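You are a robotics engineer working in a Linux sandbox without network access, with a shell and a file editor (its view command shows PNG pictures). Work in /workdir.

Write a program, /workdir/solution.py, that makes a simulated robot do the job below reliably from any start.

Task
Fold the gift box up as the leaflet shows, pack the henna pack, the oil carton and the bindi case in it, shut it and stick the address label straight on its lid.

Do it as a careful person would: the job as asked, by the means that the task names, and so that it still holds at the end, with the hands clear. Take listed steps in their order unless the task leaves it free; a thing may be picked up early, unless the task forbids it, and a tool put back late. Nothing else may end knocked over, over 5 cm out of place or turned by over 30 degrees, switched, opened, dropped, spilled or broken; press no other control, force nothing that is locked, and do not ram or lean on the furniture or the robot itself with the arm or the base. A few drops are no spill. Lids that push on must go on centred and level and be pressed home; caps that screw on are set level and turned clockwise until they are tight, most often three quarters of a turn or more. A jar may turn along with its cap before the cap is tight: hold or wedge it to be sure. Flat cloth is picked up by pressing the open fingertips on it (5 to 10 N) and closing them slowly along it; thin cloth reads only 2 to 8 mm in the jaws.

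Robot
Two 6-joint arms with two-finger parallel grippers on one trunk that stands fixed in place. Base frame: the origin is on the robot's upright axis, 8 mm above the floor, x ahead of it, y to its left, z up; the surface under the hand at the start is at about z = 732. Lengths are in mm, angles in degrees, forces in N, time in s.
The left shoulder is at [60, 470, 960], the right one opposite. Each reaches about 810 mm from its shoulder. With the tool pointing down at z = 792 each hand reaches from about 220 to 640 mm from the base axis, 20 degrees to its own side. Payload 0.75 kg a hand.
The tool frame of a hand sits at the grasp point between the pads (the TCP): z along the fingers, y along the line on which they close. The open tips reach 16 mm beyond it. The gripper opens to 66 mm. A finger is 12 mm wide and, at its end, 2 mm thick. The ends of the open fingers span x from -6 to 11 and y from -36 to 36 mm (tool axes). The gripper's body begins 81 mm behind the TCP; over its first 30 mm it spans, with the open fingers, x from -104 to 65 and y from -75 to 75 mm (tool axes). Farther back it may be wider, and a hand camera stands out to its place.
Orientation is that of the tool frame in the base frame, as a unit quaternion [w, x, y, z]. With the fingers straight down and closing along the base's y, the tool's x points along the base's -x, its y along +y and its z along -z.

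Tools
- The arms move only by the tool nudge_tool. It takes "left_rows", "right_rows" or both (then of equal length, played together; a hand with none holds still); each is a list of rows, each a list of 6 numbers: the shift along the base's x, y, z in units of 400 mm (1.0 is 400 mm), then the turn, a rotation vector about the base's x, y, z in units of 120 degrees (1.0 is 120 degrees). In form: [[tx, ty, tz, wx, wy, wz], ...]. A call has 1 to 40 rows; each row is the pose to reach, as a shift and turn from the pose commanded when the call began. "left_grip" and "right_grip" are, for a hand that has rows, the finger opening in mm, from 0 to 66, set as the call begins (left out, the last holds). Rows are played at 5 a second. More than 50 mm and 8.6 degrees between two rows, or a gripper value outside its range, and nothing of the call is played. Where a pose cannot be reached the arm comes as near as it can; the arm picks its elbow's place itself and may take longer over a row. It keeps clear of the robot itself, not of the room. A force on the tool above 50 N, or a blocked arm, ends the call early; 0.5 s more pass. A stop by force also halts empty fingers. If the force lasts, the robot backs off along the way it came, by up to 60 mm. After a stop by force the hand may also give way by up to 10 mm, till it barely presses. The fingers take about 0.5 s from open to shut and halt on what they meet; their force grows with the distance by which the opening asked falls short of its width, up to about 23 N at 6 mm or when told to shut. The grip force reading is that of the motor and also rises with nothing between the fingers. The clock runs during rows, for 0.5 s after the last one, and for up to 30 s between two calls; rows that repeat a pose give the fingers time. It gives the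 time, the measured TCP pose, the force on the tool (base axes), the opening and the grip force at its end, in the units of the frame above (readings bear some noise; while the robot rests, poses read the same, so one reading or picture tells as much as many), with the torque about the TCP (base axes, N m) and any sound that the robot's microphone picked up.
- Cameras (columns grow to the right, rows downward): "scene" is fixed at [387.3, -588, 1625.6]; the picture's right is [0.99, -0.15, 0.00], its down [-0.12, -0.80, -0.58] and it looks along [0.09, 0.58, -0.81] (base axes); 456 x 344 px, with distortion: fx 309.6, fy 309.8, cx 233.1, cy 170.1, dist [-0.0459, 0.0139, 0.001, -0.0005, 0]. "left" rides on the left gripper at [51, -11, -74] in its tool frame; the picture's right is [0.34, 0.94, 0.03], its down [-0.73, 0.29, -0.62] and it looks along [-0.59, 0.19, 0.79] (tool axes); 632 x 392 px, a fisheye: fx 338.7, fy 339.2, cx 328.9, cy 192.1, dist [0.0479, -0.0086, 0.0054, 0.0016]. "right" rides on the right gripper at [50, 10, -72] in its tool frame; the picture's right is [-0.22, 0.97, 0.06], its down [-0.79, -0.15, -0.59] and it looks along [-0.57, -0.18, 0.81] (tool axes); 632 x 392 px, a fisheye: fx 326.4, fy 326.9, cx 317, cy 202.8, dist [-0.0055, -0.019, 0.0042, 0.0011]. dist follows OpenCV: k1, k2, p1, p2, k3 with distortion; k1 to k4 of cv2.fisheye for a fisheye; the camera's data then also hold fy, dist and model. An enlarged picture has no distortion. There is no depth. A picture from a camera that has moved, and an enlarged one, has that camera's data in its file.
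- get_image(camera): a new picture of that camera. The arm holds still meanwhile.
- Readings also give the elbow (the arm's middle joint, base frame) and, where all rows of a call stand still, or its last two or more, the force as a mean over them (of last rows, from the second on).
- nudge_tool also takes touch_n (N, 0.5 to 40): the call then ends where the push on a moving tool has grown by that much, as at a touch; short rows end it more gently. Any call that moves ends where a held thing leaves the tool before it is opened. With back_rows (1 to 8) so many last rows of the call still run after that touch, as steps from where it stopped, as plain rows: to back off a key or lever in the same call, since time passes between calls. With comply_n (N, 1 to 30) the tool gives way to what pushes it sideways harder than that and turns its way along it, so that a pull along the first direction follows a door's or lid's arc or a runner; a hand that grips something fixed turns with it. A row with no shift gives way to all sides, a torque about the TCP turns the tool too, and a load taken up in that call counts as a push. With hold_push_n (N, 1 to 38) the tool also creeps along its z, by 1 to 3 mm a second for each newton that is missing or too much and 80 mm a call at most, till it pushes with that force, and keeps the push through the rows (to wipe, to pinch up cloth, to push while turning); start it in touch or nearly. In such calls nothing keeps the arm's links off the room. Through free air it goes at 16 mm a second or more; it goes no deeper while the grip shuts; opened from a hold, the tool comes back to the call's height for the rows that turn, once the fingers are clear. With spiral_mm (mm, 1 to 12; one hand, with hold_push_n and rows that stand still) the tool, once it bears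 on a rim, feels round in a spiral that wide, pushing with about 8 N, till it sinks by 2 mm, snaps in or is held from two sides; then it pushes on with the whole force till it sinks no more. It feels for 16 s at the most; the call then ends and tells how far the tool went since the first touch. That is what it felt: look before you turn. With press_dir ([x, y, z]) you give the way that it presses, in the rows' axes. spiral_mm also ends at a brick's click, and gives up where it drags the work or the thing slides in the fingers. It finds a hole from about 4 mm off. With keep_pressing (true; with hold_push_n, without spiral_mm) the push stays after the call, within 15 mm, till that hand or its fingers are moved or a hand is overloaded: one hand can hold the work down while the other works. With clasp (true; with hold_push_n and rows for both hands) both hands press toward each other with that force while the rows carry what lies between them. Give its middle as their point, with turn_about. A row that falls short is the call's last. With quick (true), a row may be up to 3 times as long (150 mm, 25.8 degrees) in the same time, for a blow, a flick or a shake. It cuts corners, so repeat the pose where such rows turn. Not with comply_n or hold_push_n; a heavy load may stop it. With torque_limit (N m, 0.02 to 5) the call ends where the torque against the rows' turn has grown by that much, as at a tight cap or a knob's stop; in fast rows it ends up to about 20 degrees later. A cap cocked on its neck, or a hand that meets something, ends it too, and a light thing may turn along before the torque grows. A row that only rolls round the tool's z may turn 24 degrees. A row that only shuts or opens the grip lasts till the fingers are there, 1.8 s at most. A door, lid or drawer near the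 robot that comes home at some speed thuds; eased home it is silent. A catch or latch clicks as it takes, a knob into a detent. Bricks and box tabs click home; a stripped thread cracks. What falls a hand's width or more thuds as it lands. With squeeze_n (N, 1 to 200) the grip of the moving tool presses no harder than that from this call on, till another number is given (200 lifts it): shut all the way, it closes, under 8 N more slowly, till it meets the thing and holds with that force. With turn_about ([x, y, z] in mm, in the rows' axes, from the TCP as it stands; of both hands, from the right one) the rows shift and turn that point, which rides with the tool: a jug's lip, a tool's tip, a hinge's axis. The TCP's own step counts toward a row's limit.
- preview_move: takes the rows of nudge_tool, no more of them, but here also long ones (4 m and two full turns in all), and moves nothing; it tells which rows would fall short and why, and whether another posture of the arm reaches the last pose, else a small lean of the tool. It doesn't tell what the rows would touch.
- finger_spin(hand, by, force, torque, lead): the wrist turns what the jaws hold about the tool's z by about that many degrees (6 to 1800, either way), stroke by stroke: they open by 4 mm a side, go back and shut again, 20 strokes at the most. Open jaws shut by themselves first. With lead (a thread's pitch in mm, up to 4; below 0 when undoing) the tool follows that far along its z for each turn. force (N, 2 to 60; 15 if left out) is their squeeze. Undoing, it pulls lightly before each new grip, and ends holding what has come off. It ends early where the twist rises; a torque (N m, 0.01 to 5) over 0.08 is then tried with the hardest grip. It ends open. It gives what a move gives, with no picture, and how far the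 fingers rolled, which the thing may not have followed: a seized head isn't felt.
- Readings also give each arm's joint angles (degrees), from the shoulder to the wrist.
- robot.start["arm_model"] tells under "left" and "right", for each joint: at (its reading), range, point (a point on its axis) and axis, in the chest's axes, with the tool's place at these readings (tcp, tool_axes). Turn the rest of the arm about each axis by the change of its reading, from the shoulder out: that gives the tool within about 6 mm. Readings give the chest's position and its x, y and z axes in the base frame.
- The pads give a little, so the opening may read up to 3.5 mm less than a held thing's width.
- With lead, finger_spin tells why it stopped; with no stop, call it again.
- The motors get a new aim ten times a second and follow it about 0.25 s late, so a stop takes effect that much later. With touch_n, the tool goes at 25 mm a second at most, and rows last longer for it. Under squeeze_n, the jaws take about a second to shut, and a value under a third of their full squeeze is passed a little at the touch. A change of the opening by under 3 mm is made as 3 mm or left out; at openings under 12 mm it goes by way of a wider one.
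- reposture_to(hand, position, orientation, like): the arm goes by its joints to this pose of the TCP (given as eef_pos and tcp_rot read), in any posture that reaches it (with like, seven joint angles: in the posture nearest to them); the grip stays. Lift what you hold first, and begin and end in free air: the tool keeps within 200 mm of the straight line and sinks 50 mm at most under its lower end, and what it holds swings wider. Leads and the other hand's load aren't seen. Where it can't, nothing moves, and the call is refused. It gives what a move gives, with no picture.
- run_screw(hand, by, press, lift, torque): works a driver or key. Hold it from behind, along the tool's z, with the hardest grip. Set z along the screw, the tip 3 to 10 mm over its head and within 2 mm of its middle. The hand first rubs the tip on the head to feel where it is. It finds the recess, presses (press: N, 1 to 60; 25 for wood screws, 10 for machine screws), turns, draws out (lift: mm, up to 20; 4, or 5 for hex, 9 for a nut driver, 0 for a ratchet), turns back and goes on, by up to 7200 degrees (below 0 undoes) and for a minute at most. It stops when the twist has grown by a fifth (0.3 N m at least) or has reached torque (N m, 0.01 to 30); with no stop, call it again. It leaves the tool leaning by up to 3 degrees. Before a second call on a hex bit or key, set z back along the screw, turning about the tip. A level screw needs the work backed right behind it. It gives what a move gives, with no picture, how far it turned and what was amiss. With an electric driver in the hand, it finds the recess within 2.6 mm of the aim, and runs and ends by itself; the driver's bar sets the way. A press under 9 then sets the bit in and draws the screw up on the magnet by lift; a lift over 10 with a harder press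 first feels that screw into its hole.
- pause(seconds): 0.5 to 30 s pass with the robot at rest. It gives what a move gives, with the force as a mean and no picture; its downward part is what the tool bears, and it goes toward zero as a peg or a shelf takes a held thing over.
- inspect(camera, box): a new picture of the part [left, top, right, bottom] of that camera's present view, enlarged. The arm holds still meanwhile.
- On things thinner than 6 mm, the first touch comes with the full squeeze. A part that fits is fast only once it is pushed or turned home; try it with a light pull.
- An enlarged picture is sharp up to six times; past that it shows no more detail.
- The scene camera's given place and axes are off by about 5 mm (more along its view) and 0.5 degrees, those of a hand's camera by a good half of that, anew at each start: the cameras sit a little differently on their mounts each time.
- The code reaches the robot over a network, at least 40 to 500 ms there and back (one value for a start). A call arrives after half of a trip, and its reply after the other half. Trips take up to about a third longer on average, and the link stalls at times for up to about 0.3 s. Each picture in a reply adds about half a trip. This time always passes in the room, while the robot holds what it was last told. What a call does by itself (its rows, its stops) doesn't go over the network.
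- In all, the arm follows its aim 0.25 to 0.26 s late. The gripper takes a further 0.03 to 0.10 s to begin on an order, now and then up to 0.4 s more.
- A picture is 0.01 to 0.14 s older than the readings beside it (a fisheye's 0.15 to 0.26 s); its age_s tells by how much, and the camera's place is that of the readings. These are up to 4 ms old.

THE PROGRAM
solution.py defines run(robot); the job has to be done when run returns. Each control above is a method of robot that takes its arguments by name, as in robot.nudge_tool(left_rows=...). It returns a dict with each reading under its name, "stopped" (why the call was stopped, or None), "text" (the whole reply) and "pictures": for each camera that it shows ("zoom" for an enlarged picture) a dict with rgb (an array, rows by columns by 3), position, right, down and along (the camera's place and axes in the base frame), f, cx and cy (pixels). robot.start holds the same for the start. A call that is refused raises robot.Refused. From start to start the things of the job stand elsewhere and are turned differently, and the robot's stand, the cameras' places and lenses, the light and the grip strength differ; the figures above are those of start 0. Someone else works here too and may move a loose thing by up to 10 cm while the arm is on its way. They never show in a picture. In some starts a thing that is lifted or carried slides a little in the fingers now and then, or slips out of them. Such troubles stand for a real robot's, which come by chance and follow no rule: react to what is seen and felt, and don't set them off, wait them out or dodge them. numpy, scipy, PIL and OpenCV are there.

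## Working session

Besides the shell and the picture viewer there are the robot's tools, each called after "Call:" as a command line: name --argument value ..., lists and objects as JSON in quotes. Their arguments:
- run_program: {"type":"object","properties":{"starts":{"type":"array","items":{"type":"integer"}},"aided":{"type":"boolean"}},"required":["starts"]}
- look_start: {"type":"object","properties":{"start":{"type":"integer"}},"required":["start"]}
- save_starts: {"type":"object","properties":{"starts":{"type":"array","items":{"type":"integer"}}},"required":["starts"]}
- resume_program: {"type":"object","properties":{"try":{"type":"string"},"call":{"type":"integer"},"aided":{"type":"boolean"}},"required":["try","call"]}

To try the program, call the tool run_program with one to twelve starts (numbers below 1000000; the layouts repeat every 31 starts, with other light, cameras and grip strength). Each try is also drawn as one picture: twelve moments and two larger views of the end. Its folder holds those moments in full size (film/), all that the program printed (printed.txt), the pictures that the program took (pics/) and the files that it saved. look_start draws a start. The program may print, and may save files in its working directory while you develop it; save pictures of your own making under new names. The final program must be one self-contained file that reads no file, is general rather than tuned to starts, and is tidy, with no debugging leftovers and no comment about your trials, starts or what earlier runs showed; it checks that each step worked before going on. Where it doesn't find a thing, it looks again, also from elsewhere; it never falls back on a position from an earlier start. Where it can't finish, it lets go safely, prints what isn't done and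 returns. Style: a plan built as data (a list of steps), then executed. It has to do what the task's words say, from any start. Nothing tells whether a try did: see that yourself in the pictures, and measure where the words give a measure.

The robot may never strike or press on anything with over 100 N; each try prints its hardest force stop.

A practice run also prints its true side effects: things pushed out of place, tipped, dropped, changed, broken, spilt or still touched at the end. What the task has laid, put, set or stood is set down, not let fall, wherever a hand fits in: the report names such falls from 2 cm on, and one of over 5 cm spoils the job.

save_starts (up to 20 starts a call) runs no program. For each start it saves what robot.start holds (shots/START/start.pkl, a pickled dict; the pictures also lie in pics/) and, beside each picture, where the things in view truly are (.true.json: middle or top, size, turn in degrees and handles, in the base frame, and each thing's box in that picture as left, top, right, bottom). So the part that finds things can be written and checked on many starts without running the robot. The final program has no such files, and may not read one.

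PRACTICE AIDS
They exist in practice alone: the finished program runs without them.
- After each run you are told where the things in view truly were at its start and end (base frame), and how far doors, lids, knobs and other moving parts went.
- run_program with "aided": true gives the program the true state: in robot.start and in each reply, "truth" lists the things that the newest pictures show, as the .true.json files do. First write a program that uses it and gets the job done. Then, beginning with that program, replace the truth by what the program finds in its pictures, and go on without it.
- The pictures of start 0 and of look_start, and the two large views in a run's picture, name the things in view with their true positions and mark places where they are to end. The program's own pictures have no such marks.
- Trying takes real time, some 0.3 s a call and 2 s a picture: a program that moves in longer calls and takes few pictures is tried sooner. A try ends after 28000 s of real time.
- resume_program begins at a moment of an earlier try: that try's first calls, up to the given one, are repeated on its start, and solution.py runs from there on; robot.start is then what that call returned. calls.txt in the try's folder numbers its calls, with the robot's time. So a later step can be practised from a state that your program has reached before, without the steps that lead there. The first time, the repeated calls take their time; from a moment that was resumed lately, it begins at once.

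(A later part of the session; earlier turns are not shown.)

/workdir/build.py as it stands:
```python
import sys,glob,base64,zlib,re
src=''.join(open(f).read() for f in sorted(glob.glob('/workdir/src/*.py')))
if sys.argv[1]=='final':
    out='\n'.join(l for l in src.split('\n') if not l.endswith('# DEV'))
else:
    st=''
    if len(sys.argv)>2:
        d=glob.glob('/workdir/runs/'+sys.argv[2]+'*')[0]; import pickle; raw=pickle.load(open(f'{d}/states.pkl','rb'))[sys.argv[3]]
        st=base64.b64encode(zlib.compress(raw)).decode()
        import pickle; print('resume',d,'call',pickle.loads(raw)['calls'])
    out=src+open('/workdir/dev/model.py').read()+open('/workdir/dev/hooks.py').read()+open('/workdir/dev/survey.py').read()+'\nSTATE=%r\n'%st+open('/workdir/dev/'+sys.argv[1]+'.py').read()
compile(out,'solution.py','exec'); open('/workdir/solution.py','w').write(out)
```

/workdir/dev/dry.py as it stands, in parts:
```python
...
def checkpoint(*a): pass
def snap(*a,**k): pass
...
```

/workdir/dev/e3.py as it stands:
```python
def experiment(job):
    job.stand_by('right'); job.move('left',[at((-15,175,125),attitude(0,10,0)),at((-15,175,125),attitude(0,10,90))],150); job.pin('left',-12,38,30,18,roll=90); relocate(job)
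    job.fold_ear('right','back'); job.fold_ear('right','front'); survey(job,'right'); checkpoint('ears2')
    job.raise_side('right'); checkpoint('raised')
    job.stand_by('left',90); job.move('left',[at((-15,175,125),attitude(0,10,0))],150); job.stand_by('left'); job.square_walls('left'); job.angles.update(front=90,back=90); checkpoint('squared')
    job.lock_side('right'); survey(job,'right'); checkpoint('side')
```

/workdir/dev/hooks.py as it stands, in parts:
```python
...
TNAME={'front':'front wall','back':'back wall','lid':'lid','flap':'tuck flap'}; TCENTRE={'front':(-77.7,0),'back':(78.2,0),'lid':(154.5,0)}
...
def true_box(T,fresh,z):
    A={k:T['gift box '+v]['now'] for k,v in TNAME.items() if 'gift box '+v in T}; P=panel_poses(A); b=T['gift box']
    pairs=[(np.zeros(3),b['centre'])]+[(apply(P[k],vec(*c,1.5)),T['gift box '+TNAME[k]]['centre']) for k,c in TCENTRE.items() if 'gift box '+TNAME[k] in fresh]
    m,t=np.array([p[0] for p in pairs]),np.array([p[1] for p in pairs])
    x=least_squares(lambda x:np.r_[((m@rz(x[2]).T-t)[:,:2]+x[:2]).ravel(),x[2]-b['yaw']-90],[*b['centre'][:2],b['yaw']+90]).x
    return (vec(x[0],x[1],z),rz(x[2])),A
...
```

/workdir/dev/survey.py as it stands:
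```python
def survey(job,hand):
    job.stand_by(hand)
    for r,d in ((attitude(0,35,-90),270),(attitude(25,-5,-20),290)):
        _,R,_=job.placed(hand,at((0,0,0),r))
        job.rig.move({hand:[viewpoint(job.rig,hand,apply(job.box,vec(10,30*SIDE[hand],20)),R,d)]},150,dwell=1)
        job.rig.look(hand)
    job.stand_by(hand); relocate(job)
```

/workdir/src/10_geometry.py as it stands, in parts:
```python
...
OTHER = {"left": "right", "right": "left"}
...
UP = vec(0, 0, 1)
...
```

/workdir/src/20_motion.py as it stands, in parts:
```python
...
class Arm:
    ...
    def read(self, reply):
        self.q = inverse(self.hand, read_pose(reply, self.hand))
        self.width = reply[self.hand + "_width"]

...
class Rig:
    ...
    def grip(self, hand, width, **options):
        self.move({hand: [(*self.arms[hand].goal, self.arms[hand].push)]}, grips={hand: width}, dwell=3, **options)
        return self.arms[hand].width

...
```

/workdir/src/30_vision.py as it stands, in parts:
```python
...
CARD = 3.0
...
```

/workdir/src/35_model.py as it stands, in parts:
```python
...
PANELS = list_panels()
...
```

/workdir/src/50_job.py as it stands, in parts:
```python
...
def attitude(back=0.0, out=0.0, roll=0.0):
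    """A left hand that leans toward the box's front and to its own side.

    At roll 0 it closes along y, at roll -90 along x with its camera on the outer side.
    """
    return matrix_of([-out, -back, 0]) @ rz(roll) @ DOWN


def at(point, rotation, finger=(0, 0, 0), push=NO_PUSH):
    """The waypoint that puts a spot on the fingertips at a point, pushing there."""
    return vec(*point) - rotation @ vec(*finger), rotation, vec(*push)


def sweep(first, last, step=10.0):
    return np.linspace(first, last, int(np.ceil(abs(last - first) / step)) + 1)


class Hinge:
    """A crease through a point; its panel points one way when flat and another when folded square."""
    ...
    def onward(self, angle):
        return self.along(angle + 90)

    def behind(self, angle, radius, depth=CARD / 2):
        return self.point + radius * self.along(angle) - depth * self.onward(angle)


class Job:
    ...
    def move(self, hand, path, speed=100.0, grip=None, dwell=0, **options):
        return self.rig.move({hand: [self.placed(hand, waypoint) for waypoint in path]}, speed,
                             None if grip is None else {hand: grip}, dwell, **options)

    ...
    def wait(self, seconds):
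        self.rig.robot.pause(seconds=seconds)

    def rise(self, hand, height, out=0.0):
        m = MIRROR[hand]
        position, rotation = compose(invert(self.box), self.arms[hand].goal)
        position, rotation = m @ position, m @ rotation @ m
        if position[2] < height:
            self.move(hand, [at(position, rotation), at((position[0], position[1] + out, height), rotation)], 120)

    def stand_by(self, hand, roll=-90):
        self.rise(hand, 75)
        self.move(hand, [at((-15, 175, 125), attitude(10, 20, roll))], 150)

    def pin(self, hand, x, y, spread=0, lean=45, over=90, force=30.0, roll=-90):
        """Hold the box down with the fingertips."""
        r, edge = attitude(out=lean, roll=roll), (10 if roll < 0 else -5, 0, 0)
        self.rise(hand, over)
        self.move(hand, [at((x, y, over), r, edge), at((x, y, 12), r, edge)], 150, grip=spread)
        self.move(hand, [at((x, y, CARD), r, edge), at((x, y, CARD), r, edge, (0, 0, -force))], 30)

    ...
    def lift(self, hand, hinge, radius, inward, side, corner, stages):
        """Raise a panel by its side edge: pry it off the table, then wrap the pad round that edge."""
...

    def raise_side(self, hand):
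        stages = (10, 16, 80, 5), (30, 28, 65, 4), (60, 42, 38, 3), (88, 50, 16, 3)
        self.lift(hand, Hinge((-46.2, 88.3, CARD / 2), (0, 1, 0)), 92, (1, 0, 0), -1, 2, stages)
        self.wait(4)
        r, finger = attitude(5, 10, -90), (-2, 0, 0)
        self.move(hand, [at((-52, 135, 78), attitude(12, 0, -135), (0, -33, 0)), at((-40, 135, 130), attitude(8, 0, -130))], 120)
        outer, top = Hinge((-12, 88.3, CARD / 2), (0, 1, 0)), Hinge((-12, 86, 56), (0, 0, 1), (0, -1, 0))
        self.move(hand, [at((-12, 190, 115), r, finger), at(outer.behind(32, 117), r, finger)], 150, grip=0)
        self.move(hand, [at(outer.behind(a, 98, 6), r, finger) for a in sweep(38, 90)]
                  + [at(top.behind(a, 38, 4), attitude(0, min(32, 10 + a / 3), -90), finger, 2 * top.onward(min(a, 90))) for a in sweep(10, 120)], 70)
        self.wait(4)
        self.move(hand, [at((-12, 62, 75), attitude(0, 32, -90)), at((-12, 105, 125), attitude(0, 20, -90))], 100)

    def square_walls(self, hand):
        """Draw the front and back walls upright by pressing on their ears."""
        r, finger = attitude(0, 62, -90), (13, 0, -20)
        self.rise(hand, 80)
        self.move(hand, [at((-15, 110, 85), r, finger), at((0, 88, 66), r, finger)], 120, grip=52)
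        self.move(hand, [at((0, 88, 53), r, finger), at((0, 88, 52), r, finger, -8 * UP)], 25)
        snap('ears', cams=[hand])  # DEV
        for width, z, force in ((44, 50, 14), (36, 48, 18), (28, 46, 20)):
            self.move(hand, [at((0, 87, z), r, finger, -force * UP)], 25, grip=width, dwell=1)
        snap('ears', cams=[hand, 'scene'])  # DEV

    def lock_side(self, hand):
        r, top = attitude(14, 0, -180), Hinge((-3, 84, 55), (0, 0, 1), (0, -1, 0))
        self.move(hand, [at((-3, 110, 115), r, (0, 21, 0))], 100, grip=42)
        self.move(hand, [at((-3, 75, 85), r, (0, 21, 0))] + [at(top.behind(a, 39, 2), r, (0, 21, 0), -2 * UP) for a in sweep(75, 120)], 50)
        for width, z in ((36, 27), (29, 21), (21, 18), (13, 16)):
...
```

View /workdir/pics/m.png

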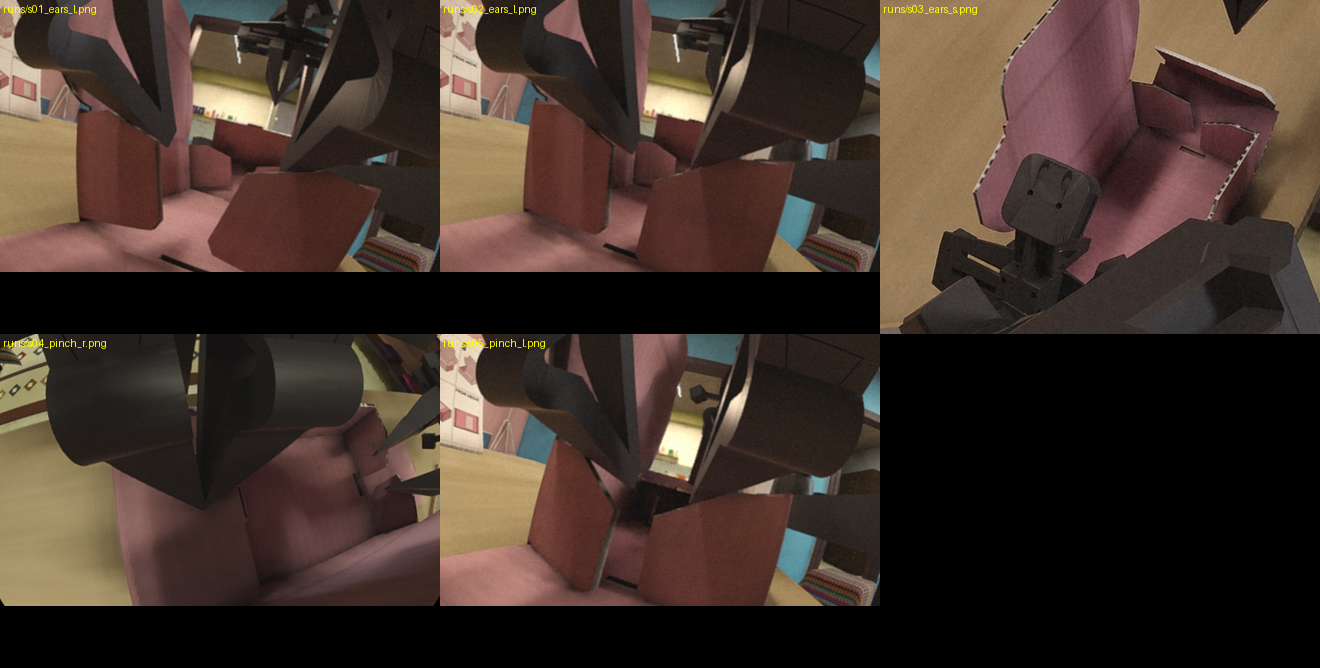

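```bash
cd /workdir && python3 - <<'E'
s=open('src/50_job.py').read()
s=s.replace("over=90, force=30.0, roll=-90):","over=90, force=30.0):").replace("r, edge = attitude(out=lean, roll=roll), (10 if roll < 0 else -5, 0, 0)","r, edge = attitude(out=lean, roll=-90), (10, 0, 0)")
s=s[:s.index("    def raise_side")]+'''    def raise_side(self, hand):
        stages = (10, 16, 80, 5), (30, 28, 65, 4), (60, 36, 38, 3), (84, 36, 16, 3)
        self.lift(hand, Hinge((-44, 88.3, CARD / 2), (0, 1, 0)), 94, (1, 0, 0), -1, 2, stages)
        self.wait(4)
        self.move(hand, [at((-56, 135, 80), attitude(12, 0, -120), (0, -33, 0)), at((-35, 140, 130), attitude(8, 0, -120))], 120)

    def square_walls(self, hand):
        """Draw the front and back walls upright by pressing on their ears."""
        r, finger = attitude(0, 66, -90), (13.6, 0, -26)
        self.rise(hand, 80)
        self.move(hand, [at((-15, 115, 90), r, finger), at((0, 90, 66), r, finger)], 120, grip=58)
        self.move(hand, [at((0, 89, 53), r, finger), at((0, 89, 52), r, finger, -18 * UP)], 25)
        for width, z in ((50, 51), (42, 50), (34, 48), (26, 46), (18, 44)):
            self.move(hand, [at((0, 88, z), r, finger, -18 * UP)], 25, grip=width, dwell=1)
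        snap('ears', cams=[hand, 'scene'])  # DEV

    def lock_side(self, hand):
        r, finger = attitude(14, 0, -180), (0, 20, 0)
        outer, top = Hinge((-3, 88.3, CARD / 2), (0, 1, 0)), Hinge((-3, 85, 56), (0, 0, 1), (0, -1, 0))
        self.move(hand, [at((-3, 188, 115), r, finger), at(outer.behind(33, 116), r, finger)], 150, grip=40)
        self.move(hand, [at(outer.behind(a, 98, 5), r, finger) for a in sweep(38, 90)]
                  + [at(top.behind(a, 42 - a / 30, 3), r, finger, 2 * top.onward(min(a, 90))) for a in sweep(10, 120)], 60)
        for width, z in ((35, 28), (28, 22), (20, 18), (13, 17)):
            self.move(hand, [at((-3, 90.5, z), r, (0, -width / 2, 0), -2 * UP)], 25, grip=width)
        self.move(hand, [at((-3, 85, 17), r)], 25, grip=0, dwell=5)
        snap('pinch', cams=[hand, OTHER[hand]])  # DEV
        self.rig.grip(hand, 30)
'''
open('src/50_job.py','w').write(s)
open('dev/e3.py','w').write('''def experiment(job):
    job.stand_by('left',90); job.move('left',[at((-15,175,125),attitude(0,10,0))],150); job.stand_by('left')
    job.pin('left',-14,36,30,27)
    job.raise_side('right'); checkpoint('raised')
    job.square_walls('left'); job.angles.update(front=90,back=90); checkpoint('squared')
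    job.lock_side('right'); survey(job,'right'); job.stand_by('left'); checkpoint('side')
''')
E
python3 dev/dry.py e3 030 ears2; python3 build.py e3 030 ears2
```

```text
  _m/lift/raise_side R hands -10 mount/rail 9
  _m/raise_side R hands 7 mount/rail 0
resume /workdir/runs/030_start1 call 126
```

```bash
cd /workdir && sed -i 's/(60, 36, 38, 3), (84, 36, 16, 3)/(60, 30, 36, 3), (80, 28, 16, 3)/' src/50_job.py && sed -i "s/-14,36,30,27/-14,42,30,27/" dev/e3.py && python3 dev/dry.py e3 030 ears2; python3 build.py e3 030 ears2
```

```text
  _m/lift/raise_side R hands 4 mount/mount 9
resume /workdir/runs/030_start1 call 126
```

Call:
resume_program --try "030_start1" --call 126 --aided true

```text
start 1: the program ran to its end; ended at 421 s after 45 calls; force stops 0; side effects: none; picture: runs/031_start1/film.png
truly, at the start (base frame, mm): gift box middle [384.0, 35.0, 745.0], turned -93.0 degrees; henna pack middle [612.0, 349.0, 759.0], turned 135.0 degrees; gift box inside top [388.0, 34.0, 746.0], turned -93.0 degrees; oil carton middle [575.0, 295.0, 761.0], turned 101.0 degrees; bindi case middle [511.0, 272.0, 759.0], turned 57.0 degrees; address label middle [411.0, -401.0, 818.0], turned -70.0 degrees; gift box left inner wall middle [394.0, 208.0, 745.0], turned to -0.0 degrees (shut 90.0, open 0.0); gift box left wall top middle [392.0, 179.0, 745.0], turned to -0.0 degrees (shut 90.0, open 0.0); gift box left outer wall middle [390.0, 149.0, 745.0], turned to -0.0 degrees (shut 90.0, open 0.0); gift box left front ear middle [313.0, 146.0, 745.0], turned to -0.0 degrees (shut 90.0, open 0.0); gift box right front ear middle [301.0, -68.0, 745.0], turned to -0.0 degrees (shut 90.0, open 0.0); gift box left back ear middle [466.0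, 137.0, 745.0], turned to 0.0 degrees (shut 90.0, open 0.0); gift box right outer wall middle [377.0, -80.0, 745.0], turned to -0.0 degrees (shut 90.0, open 0.0); gift box right wall top middle [376.0, -110.0, 745.0], turned to -0.0 degrees (shut 90.0, open 0.0); gift box front wall middle [306.0, 39.0, 745.0], turned to 0.0 degrees (shut 90.0, open 0.0); gift box right inner wall middle [374.0, -139.0, 745.0], turned to -0.0 degrees (shut 90.0, open 0.0)
truly, at the end (base frame, mm): gift box middle [386.0, 33.0, 745.0], turned -95.0 degrees; henna pack middle [612.0, 349.0, 759.0], turned 135.0 degrees; gift box inside top [390.0, 33.0, 746.0], turned -95.0 degrees; oil carton middle [575.0, 295.0, 761.0], turned 101.0 degrees; bindi case middle [511.0, 272.0, 759.0], turned 57.0 degrees; gift box right inner wall middle [377.0, -84.0, 818.0], turned to 7.9 degrees (shut 90.0, open 0.0); gift box right wall top middle [377.0, -88.0, 789.0], turned to 40.8 degrees (shut 90.0, open 0.0); gift box left lid wing middle [459.0, 124.0, 847.0], turned to 0.0 degrees (shut 90.0, open 0.0); gift box right lid wing middle [447.0, -68.0, 847.0], turned to -10.0 degrees (shut 90.0, open 0.0); gift box left front ear middle [360.0, 125.0, 772.0], turned to 77.5 degrees (shut 90.0, open 0.0); gift box left inner wall middle [400.0, 207.0, 745.0], turned to -0.0 degrees (shut 90.0, open 0.0); gift box left wall top middle [398.0, 178.0, 745.0], turned to 0.0 degrees (shut 90.0, open 0.0); gift box right outer wall middle [378.0, -72.0, 765.0], turned to 50.6 degrees (shut 90.0, open 0.0); gift box right front ear middle [347.0, -51.0, 773.0], turned to 84.5 degrees (shut 90.0, open 0.0); gift box left back ear middle [427.0, 119.0, 773.0], turned to 79.2 degrees (shut 90.0, open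 0.0); gift box left outer wall middle [396.0, 148.0, 745.0], turned to 0.0 degrees (shut 90.0, open 0.0)
truly, parts that move: gift box left inner wall turns from 90 (shut) to 0 (open) degrees: -0 at the start, -0 to -0 on the way, -0 at the end; gift box left wall top turns from 90 (shut) to 0 (open) degrees: -0 at the start, -0 to -0 on the way, 0 at the end; gift box left outer wall turns from 90 (shut) to 0 (open) degrees: -0 at the start, -0 to 0.4 on the way, 0 at the end; gift box left front ear turns from 90 (shut) to 0 (open) degrees: -0 at the start, -0 to 85.3 on the way, 77.5 at the end; gift box right front ear turns from 90 (shut) to 0 (open) degrees: -0 at the start, -1.5 to 147.7 on the way, 84.5 at the end; gift box left back ear turns from 90 (shut) to 0 (open) degrees: 0 at the start, 0 to 80.8 on the way, 79.2 at the end; gift box right outer wall turns from 90 (shut) to 0 (open) degrees: -0 at the start, -0 to 90.2 on the way, 50.6 at the end; gift box right wall top turns from 90 (shut) to 0 (open) degrees: -0 at the start, -0.5 to 73.2 on the way, 40.8 at the end
END box[386, 33, 745] y-5 t0 F=82? B=81? lid=2? Lfe=78 Lbe=79 Rfe=84 Rbe=88? Ro=51 Rt=41 Ri=8 Rw=-10
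```

```bash
cd /workdir && COLS=4 W=400 ./L 031 110 250
```

```text
runs/031_start1
09:59
#127 L [-12 33 75] e[-0.9 -1 -0.4] F[0 0 -3] w30 | box[385,33,745] y-5 t0 F=74 B=72 lid=3 Lfe=85 Lbe=79 Rfe=84 Rbe=77 Rw=-10  
#128 L [-15 175 125] e[0.2 -0.7 1 ] F[4 -3 -0] w30 |   
#129 L [-15 175 125] e[0.2 -0.1 -1.7] F[-4 1 -0] w30 |   
#130 L [-15 175 125] e[0.3 -0.3 0.8] F[5 -3 -1] w30 |   
#131 L [-14 33 17] e[-1.7 0.9 -0.6] F[2 -0 1] w30 |   
#132 L [-14 33 8] e[-0.2 0.6 0.3] F[3 -1 32] w30 | Lfe=74  
#133 R [-15 -180 13] e[1 -0.7 -0.4] F[1 1 1] w66 | y-6  
#134 R [-15 -180 5] e[0.9 -0.7 0.1] F[1 -2 10] w65 |   
#135 R [-11 -180 5] e[2.3 -0.6 0.2] F[-7 -3 -2] w66 | y-5 Lfe=73  
  set [2.3  0.77 0.07]
#136 R [-9 -180 5] e[-0.2 -0.6 -0.2] F[-8 -2 -1] w66 |   
  set [-0.17  0.82 -0.14]
#137 R [-9 -161 63] e[10.1 0.6 5.6] F[-1 -1 -3] w66 | box[386,33,745] Lfe=72 Ro=9 Ri=1  
  miss [10.18 -0.67  5.09]
#138 R [-14 -177 13] e[-0.2 -0.5 -0.6] F[1 0 2] w66 |   
#139 R [-6 -177 13] e[1.5 -0.6 -0.1] F[-8 -6 2] w66 | Ro=8  
#140 R [-11 -90 83] e[2.9 -1.1 -0.1] F[-5 -7 -1] w66 GAP 1 mount/mount | Rfe=85 Rbe=85 Ro=78 Rt=5 Ri=4  
#142 R [-35 -140 130] e[-0 1.1 0.7] F[3 6 -1] w66 | Lfe=71 Rfe=84 Rt=1 Ri=1  
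== checkpoint raised call 142 t 364 cpu 0 box[386, 33, 745] y-5 t0 F=74 B=72 lid=3 Lfe=71 Lbe=79 Rfe=84 Rbe=85? Ro=78? Rt=1 Ri=1 Rw=-10?
#143 L [-14 33 80] e[0.7 -1.1 0.2] F[-1 0 -3] w30 |   
#144 L [-0 61 68] e[-0.7 -0.2 -0.6] F[-4 1 3] w58 |   
#145 L [-0 60 54] e[1.2 -0.4 3.9] F[1 1 25] w57 | Lfe=73 Lbe=80  
#146 L [-0 59 53] e[2 1 3.6] F[-4 5 26] w50 | F=80 B=75 lid=2 Lfe=72  
#147 L [-0 59 52] e[2.6 1.1 3.4] F[-6 6 26] w40 | F=86 B=79 Lfe=71 Lbe=79  
#148 L [-0 59 50] e[2.7 1.2 4 ] F[-5 6 25] w33 | F=90 B=83  
#149 L [-0 59 48] e[2.7 -0.2 4.6] F[-3 3 24] w25 | F=91 B=82 Lfe=75 Lbe=80  
#150 L [-0 59 46] e[2.3 -0.6 4.3] F[-4 3 25] w18 | F=92 B=85 Lfe=76  
  snap 2 ears box[386, 33, 745] y-5 t0 F=92 B=85 lid=2 Lfe=76 Lbe=80 Rfe=84? Rbe=85? Ro=78? Rt=1? Ri=1 Rw=-10?
== checkpoint squared call 152 t 378 cpu 0 box[386, 33, 745] y-5 t0 F=92 B=85 lid=2 Lfe=76 Lbe=80 Rfe=84? Rbe=85? Ro=78? Rt=1? Ri=1 Rw=-10?
#153 R [-3 -206 63] e[1.2 -0.9 -0.3] F[1 1 2] w40 | F=93  
#154 R [-3 -71 40] e[0.7 6.8 17.6] F[-4 -1 22] w40 | Rfe=90 Rbe=90 Ro=90 Rt=68 Ri=23  
#155 R [-3 -73 28] e[0.8 7.6 28.8] F[-8 -7 37] w36 | Rt=70 Ri=22  
#156 R [-3 -77 22] e[1 8.5 34.9] F[-10 -10 43] w31 | Ri=23  
#157 R [-3 -81 18] e[1.4 9.1 39 ] F[-11 -13 35] w24 | Rt=69  
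#158 R [-3 -84 17] e[1.6 9.9 39.8] F[-10 -10 35] w18 | Ri=25  
#159 R [-3 -85 17] e[3.4 7.7 40.9] F[-10 -16 31] w0 | Lfe=77 Rt=73 Ri=19  
  snap 4 pinch box[386, 33, 745] y-5 t0 F=93? B=85? lid=2? Lfe=77 Lbe=80 Rfe=90 Rbe=90 Ro=90 Rt=73 Ri=19 Rw=-10
#162 R [-3 -85 17] e[5.4 6.7 42 ] F[1 2 2] w30 | Lbe=81 Rt=70 Ri=17  
#163 R [-3 -85 75] e[3.8 -1.7 -0.7] F[1 -0 -2] w30 | Rbe=88 Ro=84 Rt=49 Ri=10  
#164 R [-15 -175 125] e[0.5 0.7 0.5] F[3 4 -0] w30 | Rt=41 Ri=8  
#165 R [-23 -170 111] e[-0.9 0.1 -2.1] F[0 0 2] w30 |   
#167 R [-135 -7 142] e[0.5 0.2 0.2] F[-0 -9 0] w30 |   
#169 R [-15 -175 125] e[1.5 0.6 0.9] F[2 5 -2] w30 | box[387,33,745]  
  relocate [386.24  26.27 744.69] -4.0
#170 L [-0 65 75] e[0.2 -0.2 0 ] F[4 -1 -4] w18 | box[386,33,745] F=82 B=81 Lfe=78 Lbe=79  
#171 L [-15 175 125] e[0.4 -0.7 1 ] F[0 1 -3] w18 | Rfe=84 Ro=51  
== checkpoint side call 171 t 420 cpu 1 box[386, 33, 745] y-5 t0 F=82? B=81? lid=2? Lfe=78 Lbe=79 Rfe=84 Rbe=88? Ro=51 Rt=41 Ri=8 Rw=-10
```

View /workdir/runs/031_start1/s01_ears_l.png

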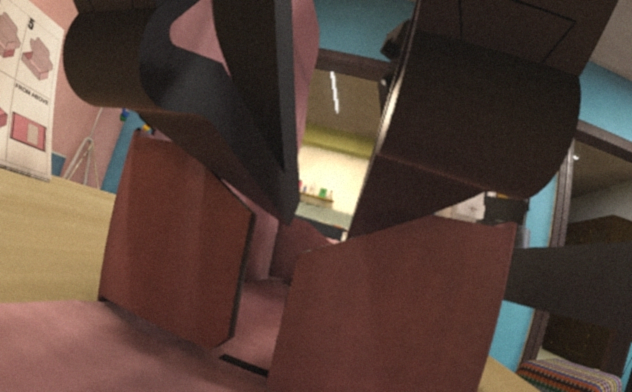

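```bash
cd /workdir && python3 - <<'E'
s=open('src/50_job.py').read()
s=s.replace("((50, 51), (42, 50), (34, 48), (26, 46), (18, 44))","((48, 53), (38, 52), (28, 50), (18, 48), (12, 47), (6, 46))")
s=s.replace("(0, 20, 0)\n        outer","(0, 26, 0)\n        outer").replace("150, grip=40)","150, grip=52)").replace("((35, 28), (28, 22)","((42, 32), (35, 27), (28, 22)")
open('src/50_job.py','w').write(s)
open('dev/e3.py','w').write('''def experiment(job):
    r, finger = attitude(0, 66, -90), (13.6, 0, -26)
    for width, z in ((12, 47), (6, 46)):
        job.move('left', [at((0, 88, z), r, finger, -18 * UP)], 25, grip=width, dwell=1)
    job.lock_side('right'); survey(job,'right'); job.stand_by('left'); checkpoint('side')
''')
h=open('dev/hooks.py').read().replace("if 'gift box '+TNAME[k] in fresh]","if 'gift box '+TNAME[k] in fresh and (PANELS[k][0]=='floor' or all(abs(A.get(n,0))<2 for n in A if n.split()[0]==k.split()[0] and n.split()[-1] in('outer','top','inner')) and k.endswith('inner'))]")
open('dev/hooks.py','w').write(h)
E
python3 build.py e3 031 squared
```

```text
resume /workdir/runs/031_start1 call 152
```

Call:
resume_program --try "031_start1" --call 152 --aided true

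```text
start 1: the program ran to its end; ended at 394 s after 6 calls; force stops 0; side effects: bk box right side is still touched; bk box right inner is still touched; bk box left front ear is still touched; bk box left back ear is still touched; picture: runs/032_start1/film.png
truly, at the start (base frame, mm): gift box middle [384.0, 35.0, 745.0], turned -93.0 degrees; henna pack middle [612.0, 349.0, 759.0], turned 135.0 degrees; gift box inside top [388.0, 34.0, 746.0], turned -93.0 degrees; oil carton middle [575.0, 295.0, 761.0], turned 101.0 degrees; bindi case middle [511.0, 272.0, 759.0], turned 57.0 degrees; address label middle [411.0, -401.0, 818.0], turned -70.0 degrees; gift box left inner wall middle [394.0, 208.0, 745.0], turned to -0.0 degrees (shut 90.0, open 0.0); gift box left wall top middle [392.0, 179.0, 745.0], turned to -0.0 degrees (shut 90.0, open 0.0); gift box left outer wall middle [390.0, 149.0, 745.0], turned to -0.0 degrees (shut 90.0, open 0.0); gift box left front ear middle [313.0, 146.0, 745.0], turned to -0.0 degrees (shut 90.0, open 0.0); gift box right front ear middle [301.0, -68.0, 745.0], turned to -0.0 degrees (shut 90.0, open 0.0); gift box left back ear middle [466.0, 137.0, 745.0], turned to 0.0 degrees (shut 90.0, open 0.0); gift box right outer wall middle [377.0, -80.0, 745.0], turned to -0.0 degrees (shut 90.0, open 0.0); gift box right wall top middle [376.0, -110.0, 745.0], turned to -0.0 degrees (shut 90.0, open 0.0); gift box front wall middle [306.0, 39.0, 745.0], turned to 0.0 degrees (shut 90.0, open 0.0); gift box right inner wall middle [374.0, -139.0, 745.0], turned to -0.0 degrees (shut 90.0, open 0.0)
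truly, at the end (base frame, mm): gift box middle [387.0, 34.0, 745.0], turned -94.0 degrees; henna pack middle [612.0, 349.0, 759.0], turned 135.0 degrees; gift box inside top [391.0, 34.0, 746.0], turned -94.0 degrees; oil carton middle [575.0, 295.0, 761.0], turned 101.0 degrees; bindi case middle [511.0, 272.0, 759.0], turned 57.0 degrees; address label middle [411.0, -401.0, 818.0], turned -70.0 degrees; gift box right inner wall middle [383.0, -32.0, 780.0], turned to 73.0 degrees (shut 90.0, open 0.0); gift box right wall top middle [382.0, -51.0, 799.0], turned to 68.7 degrees (shut 90.0, open 0.0); gift box right outer wall middle [382.0, -54.0, 771.0], turned to 90.0 degrees (shut 90.0, open 0.0); gift box right front ear middle [353.0, -49.0, 769.0], turned to 89.6 degrees (shut 90.0, open 0.0); gift box left front ear middle [364.0, 126.0, 769.0], turned to 75.9 degrees (shut 90.0, open 0.0); gift box left back ear middle [425.0, 121.0, 772.0], turned to 79.3 degrees (shut 90.0, open 0.0); gift box right back ear middle [414.0, -53.0, 772.0], turned to 89.6 degrees (shut 90.0, open 0.0); gift box left outer wall middle [395.0, 149.0, 745.0], turned to 0.0 degrees (shut 90.0, open 0.0); gift box front wall middle [337.0, 37.0, 771.0], turned to 91.6 degrees (shut 90.0, open 0.0); gift box left lid wing middle [454.0, 126.0, 848.0], turned to 0.0 degrees (shut 90.0, open 0.0)
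truly, parts that move: gift box left inner wall turns from 90 (shut) to 0 (open) degrees: -0 at the start, -0 to 0.1 on the way, 0.1 at the end; gift box left wall top turns from 90 (shut) to 0 (open) degrees: -0 at the start, -0 to 0.1 on the way, 0.1 at the end; gift box left outer wall turns from 90 (shut) to 0 (open) degrees: -0 at the start, -0 to 1.2 on the way, 0 at the end; gift box left front ear turns from 90 (shut) to 0 (open) degrees: -0 at the start, -0 to 85.3 on the way, 75.9 at the end; gift box right front ear turns from 90 (shut) to 0 (open) degrees: -0 at the start, -0 to 89.6 on the way, 89.6 at the end; gift box left back ear turns from 90 (shut) to 0 (open) degrees: 0 at the start, 0 to 80.3 on the way, 79.3 at the end; gift box right outer wall turns from 90 (shut) to 0 (open) degrees: -0 at the start, -0 to 90.2 on the way, 90 at the end; gift box right wall top turns from 90 (shut) to 0 (open) degrees: -0 at the start, -0.5 to 68.7 on the way, 68.7 at the end
ded early")
<run_path>.Failed: a move ended early

END box[387, 34, 745] y-4 t0 F=92 B=85? lid=2? Lfe=76 Lbe=79 Rfe=90 Rbe=90 Ro=90 Rt=69 Ri=73 Rw=-10?
```

```bash
cd /workdir && COLS=4 W=400 ./L 032 110 250
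```

```text
runs/032_start1
10:02
#153 L [-0 59 49] e[1.8 1 -1 ] F[6 -2 10] w11 | box[386,33,746] y-5 t1 F=92 B=87 lid=2 Lfe=76 Lbe=79 Lo=1 Rfe=84 Rbe=85 Ro=78 Rt=1 Ri=1 Rw=-10  
#154 L [-0 59 48] e[1.2 1 -1.4] F[2 0 19] w6 | box[386,33,745] t0 F=93 B=85 Lfe=75 Lbe=78  
#155 R [-3 -212 63] e[-0.3 -0.2 -0.7] F[-1 0 2] w52 |   
#156 R [-3 -77 40] e[0.2 3.4 2.3] F[0 3 6] w52 | box[387,34,745] y-4 Lfe=76 Lbe=80 Rfe=90 Rbe=90 Ro=90 Rt=68 Ri=49  
#157 R [-3 -70 32] e[0.9 0.2 1.7] F[-3 -6 5] w42 | F=92 Lbe=79 Ri=61  
#158 R [-3 -73 27] e[0.8 2.3 0.2] F[1 3 2] w33 | Rt=69 Ri=73 stopped in row 2 (right hand): the held thing left the tool; the commanded pose is now the measured one ['stopped in row 2 (right hand): the held thing left the tool; the commanded pose is 
Traceback (most recent call last):
<run_path>.Failed: a move ended early
```

```bash
cd /workdir && ls && ls src dev && wc -l src/* dev/*.py
```

```text
L
build.py
dev
mont.py
pics
runs
shots
show.py
solution.py
src
start0
dev:
base0.py
base1.py
blank.py
cal.pkl
cam.py
dry.py
e1.py
e2.py
e3.py
e4.py
e5.py
hooks.py
kin.py
lib.py
model.py
stats.py
survey.py
t1.py
t10.py
t11.py
t2.py
t3.py
t4.py
t5.py
t6.py
t7.py
t8.py
t9.py

src:
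10_geometry.py
20_motion.py
30_vision.py
35_model.py
40_calibrate.py
50_job.py
  155 src/10_geometry.py
  134 src/20_motion.py
  149 src/30_vision.py
   40 src/35_model.py
  101 src/40_calibrate.py
  205 src/50_job.py
   25 dev/base0.py
   31 dev/base1.py
   45 dev/blank.py
   18 dev/cam.py
   85 dev/dry.py
   16 dev/e1.py
   27 dev/e2.py
    5 dev/e3.py
   14 dev/e4.py
   16 dev/e5.py
   99 dev/hooks.py
   39 dev/kin.py
   17 dev/lib.py
   55 dev/model.py
   13 dev/stats.py
    7 dev/survey.py
   18 dev/t1.py
    4 dev/t10.py
    7 dev/t11.py
   17 dev/t2.py
   27 dev/t3.py
   24 dev/t4.py
   16 dev/t5.py
   10 dev/t6.py
   11 dev/t7.py
   14 dev/t8.py
   18 dev/t9.py
 1462 total
```

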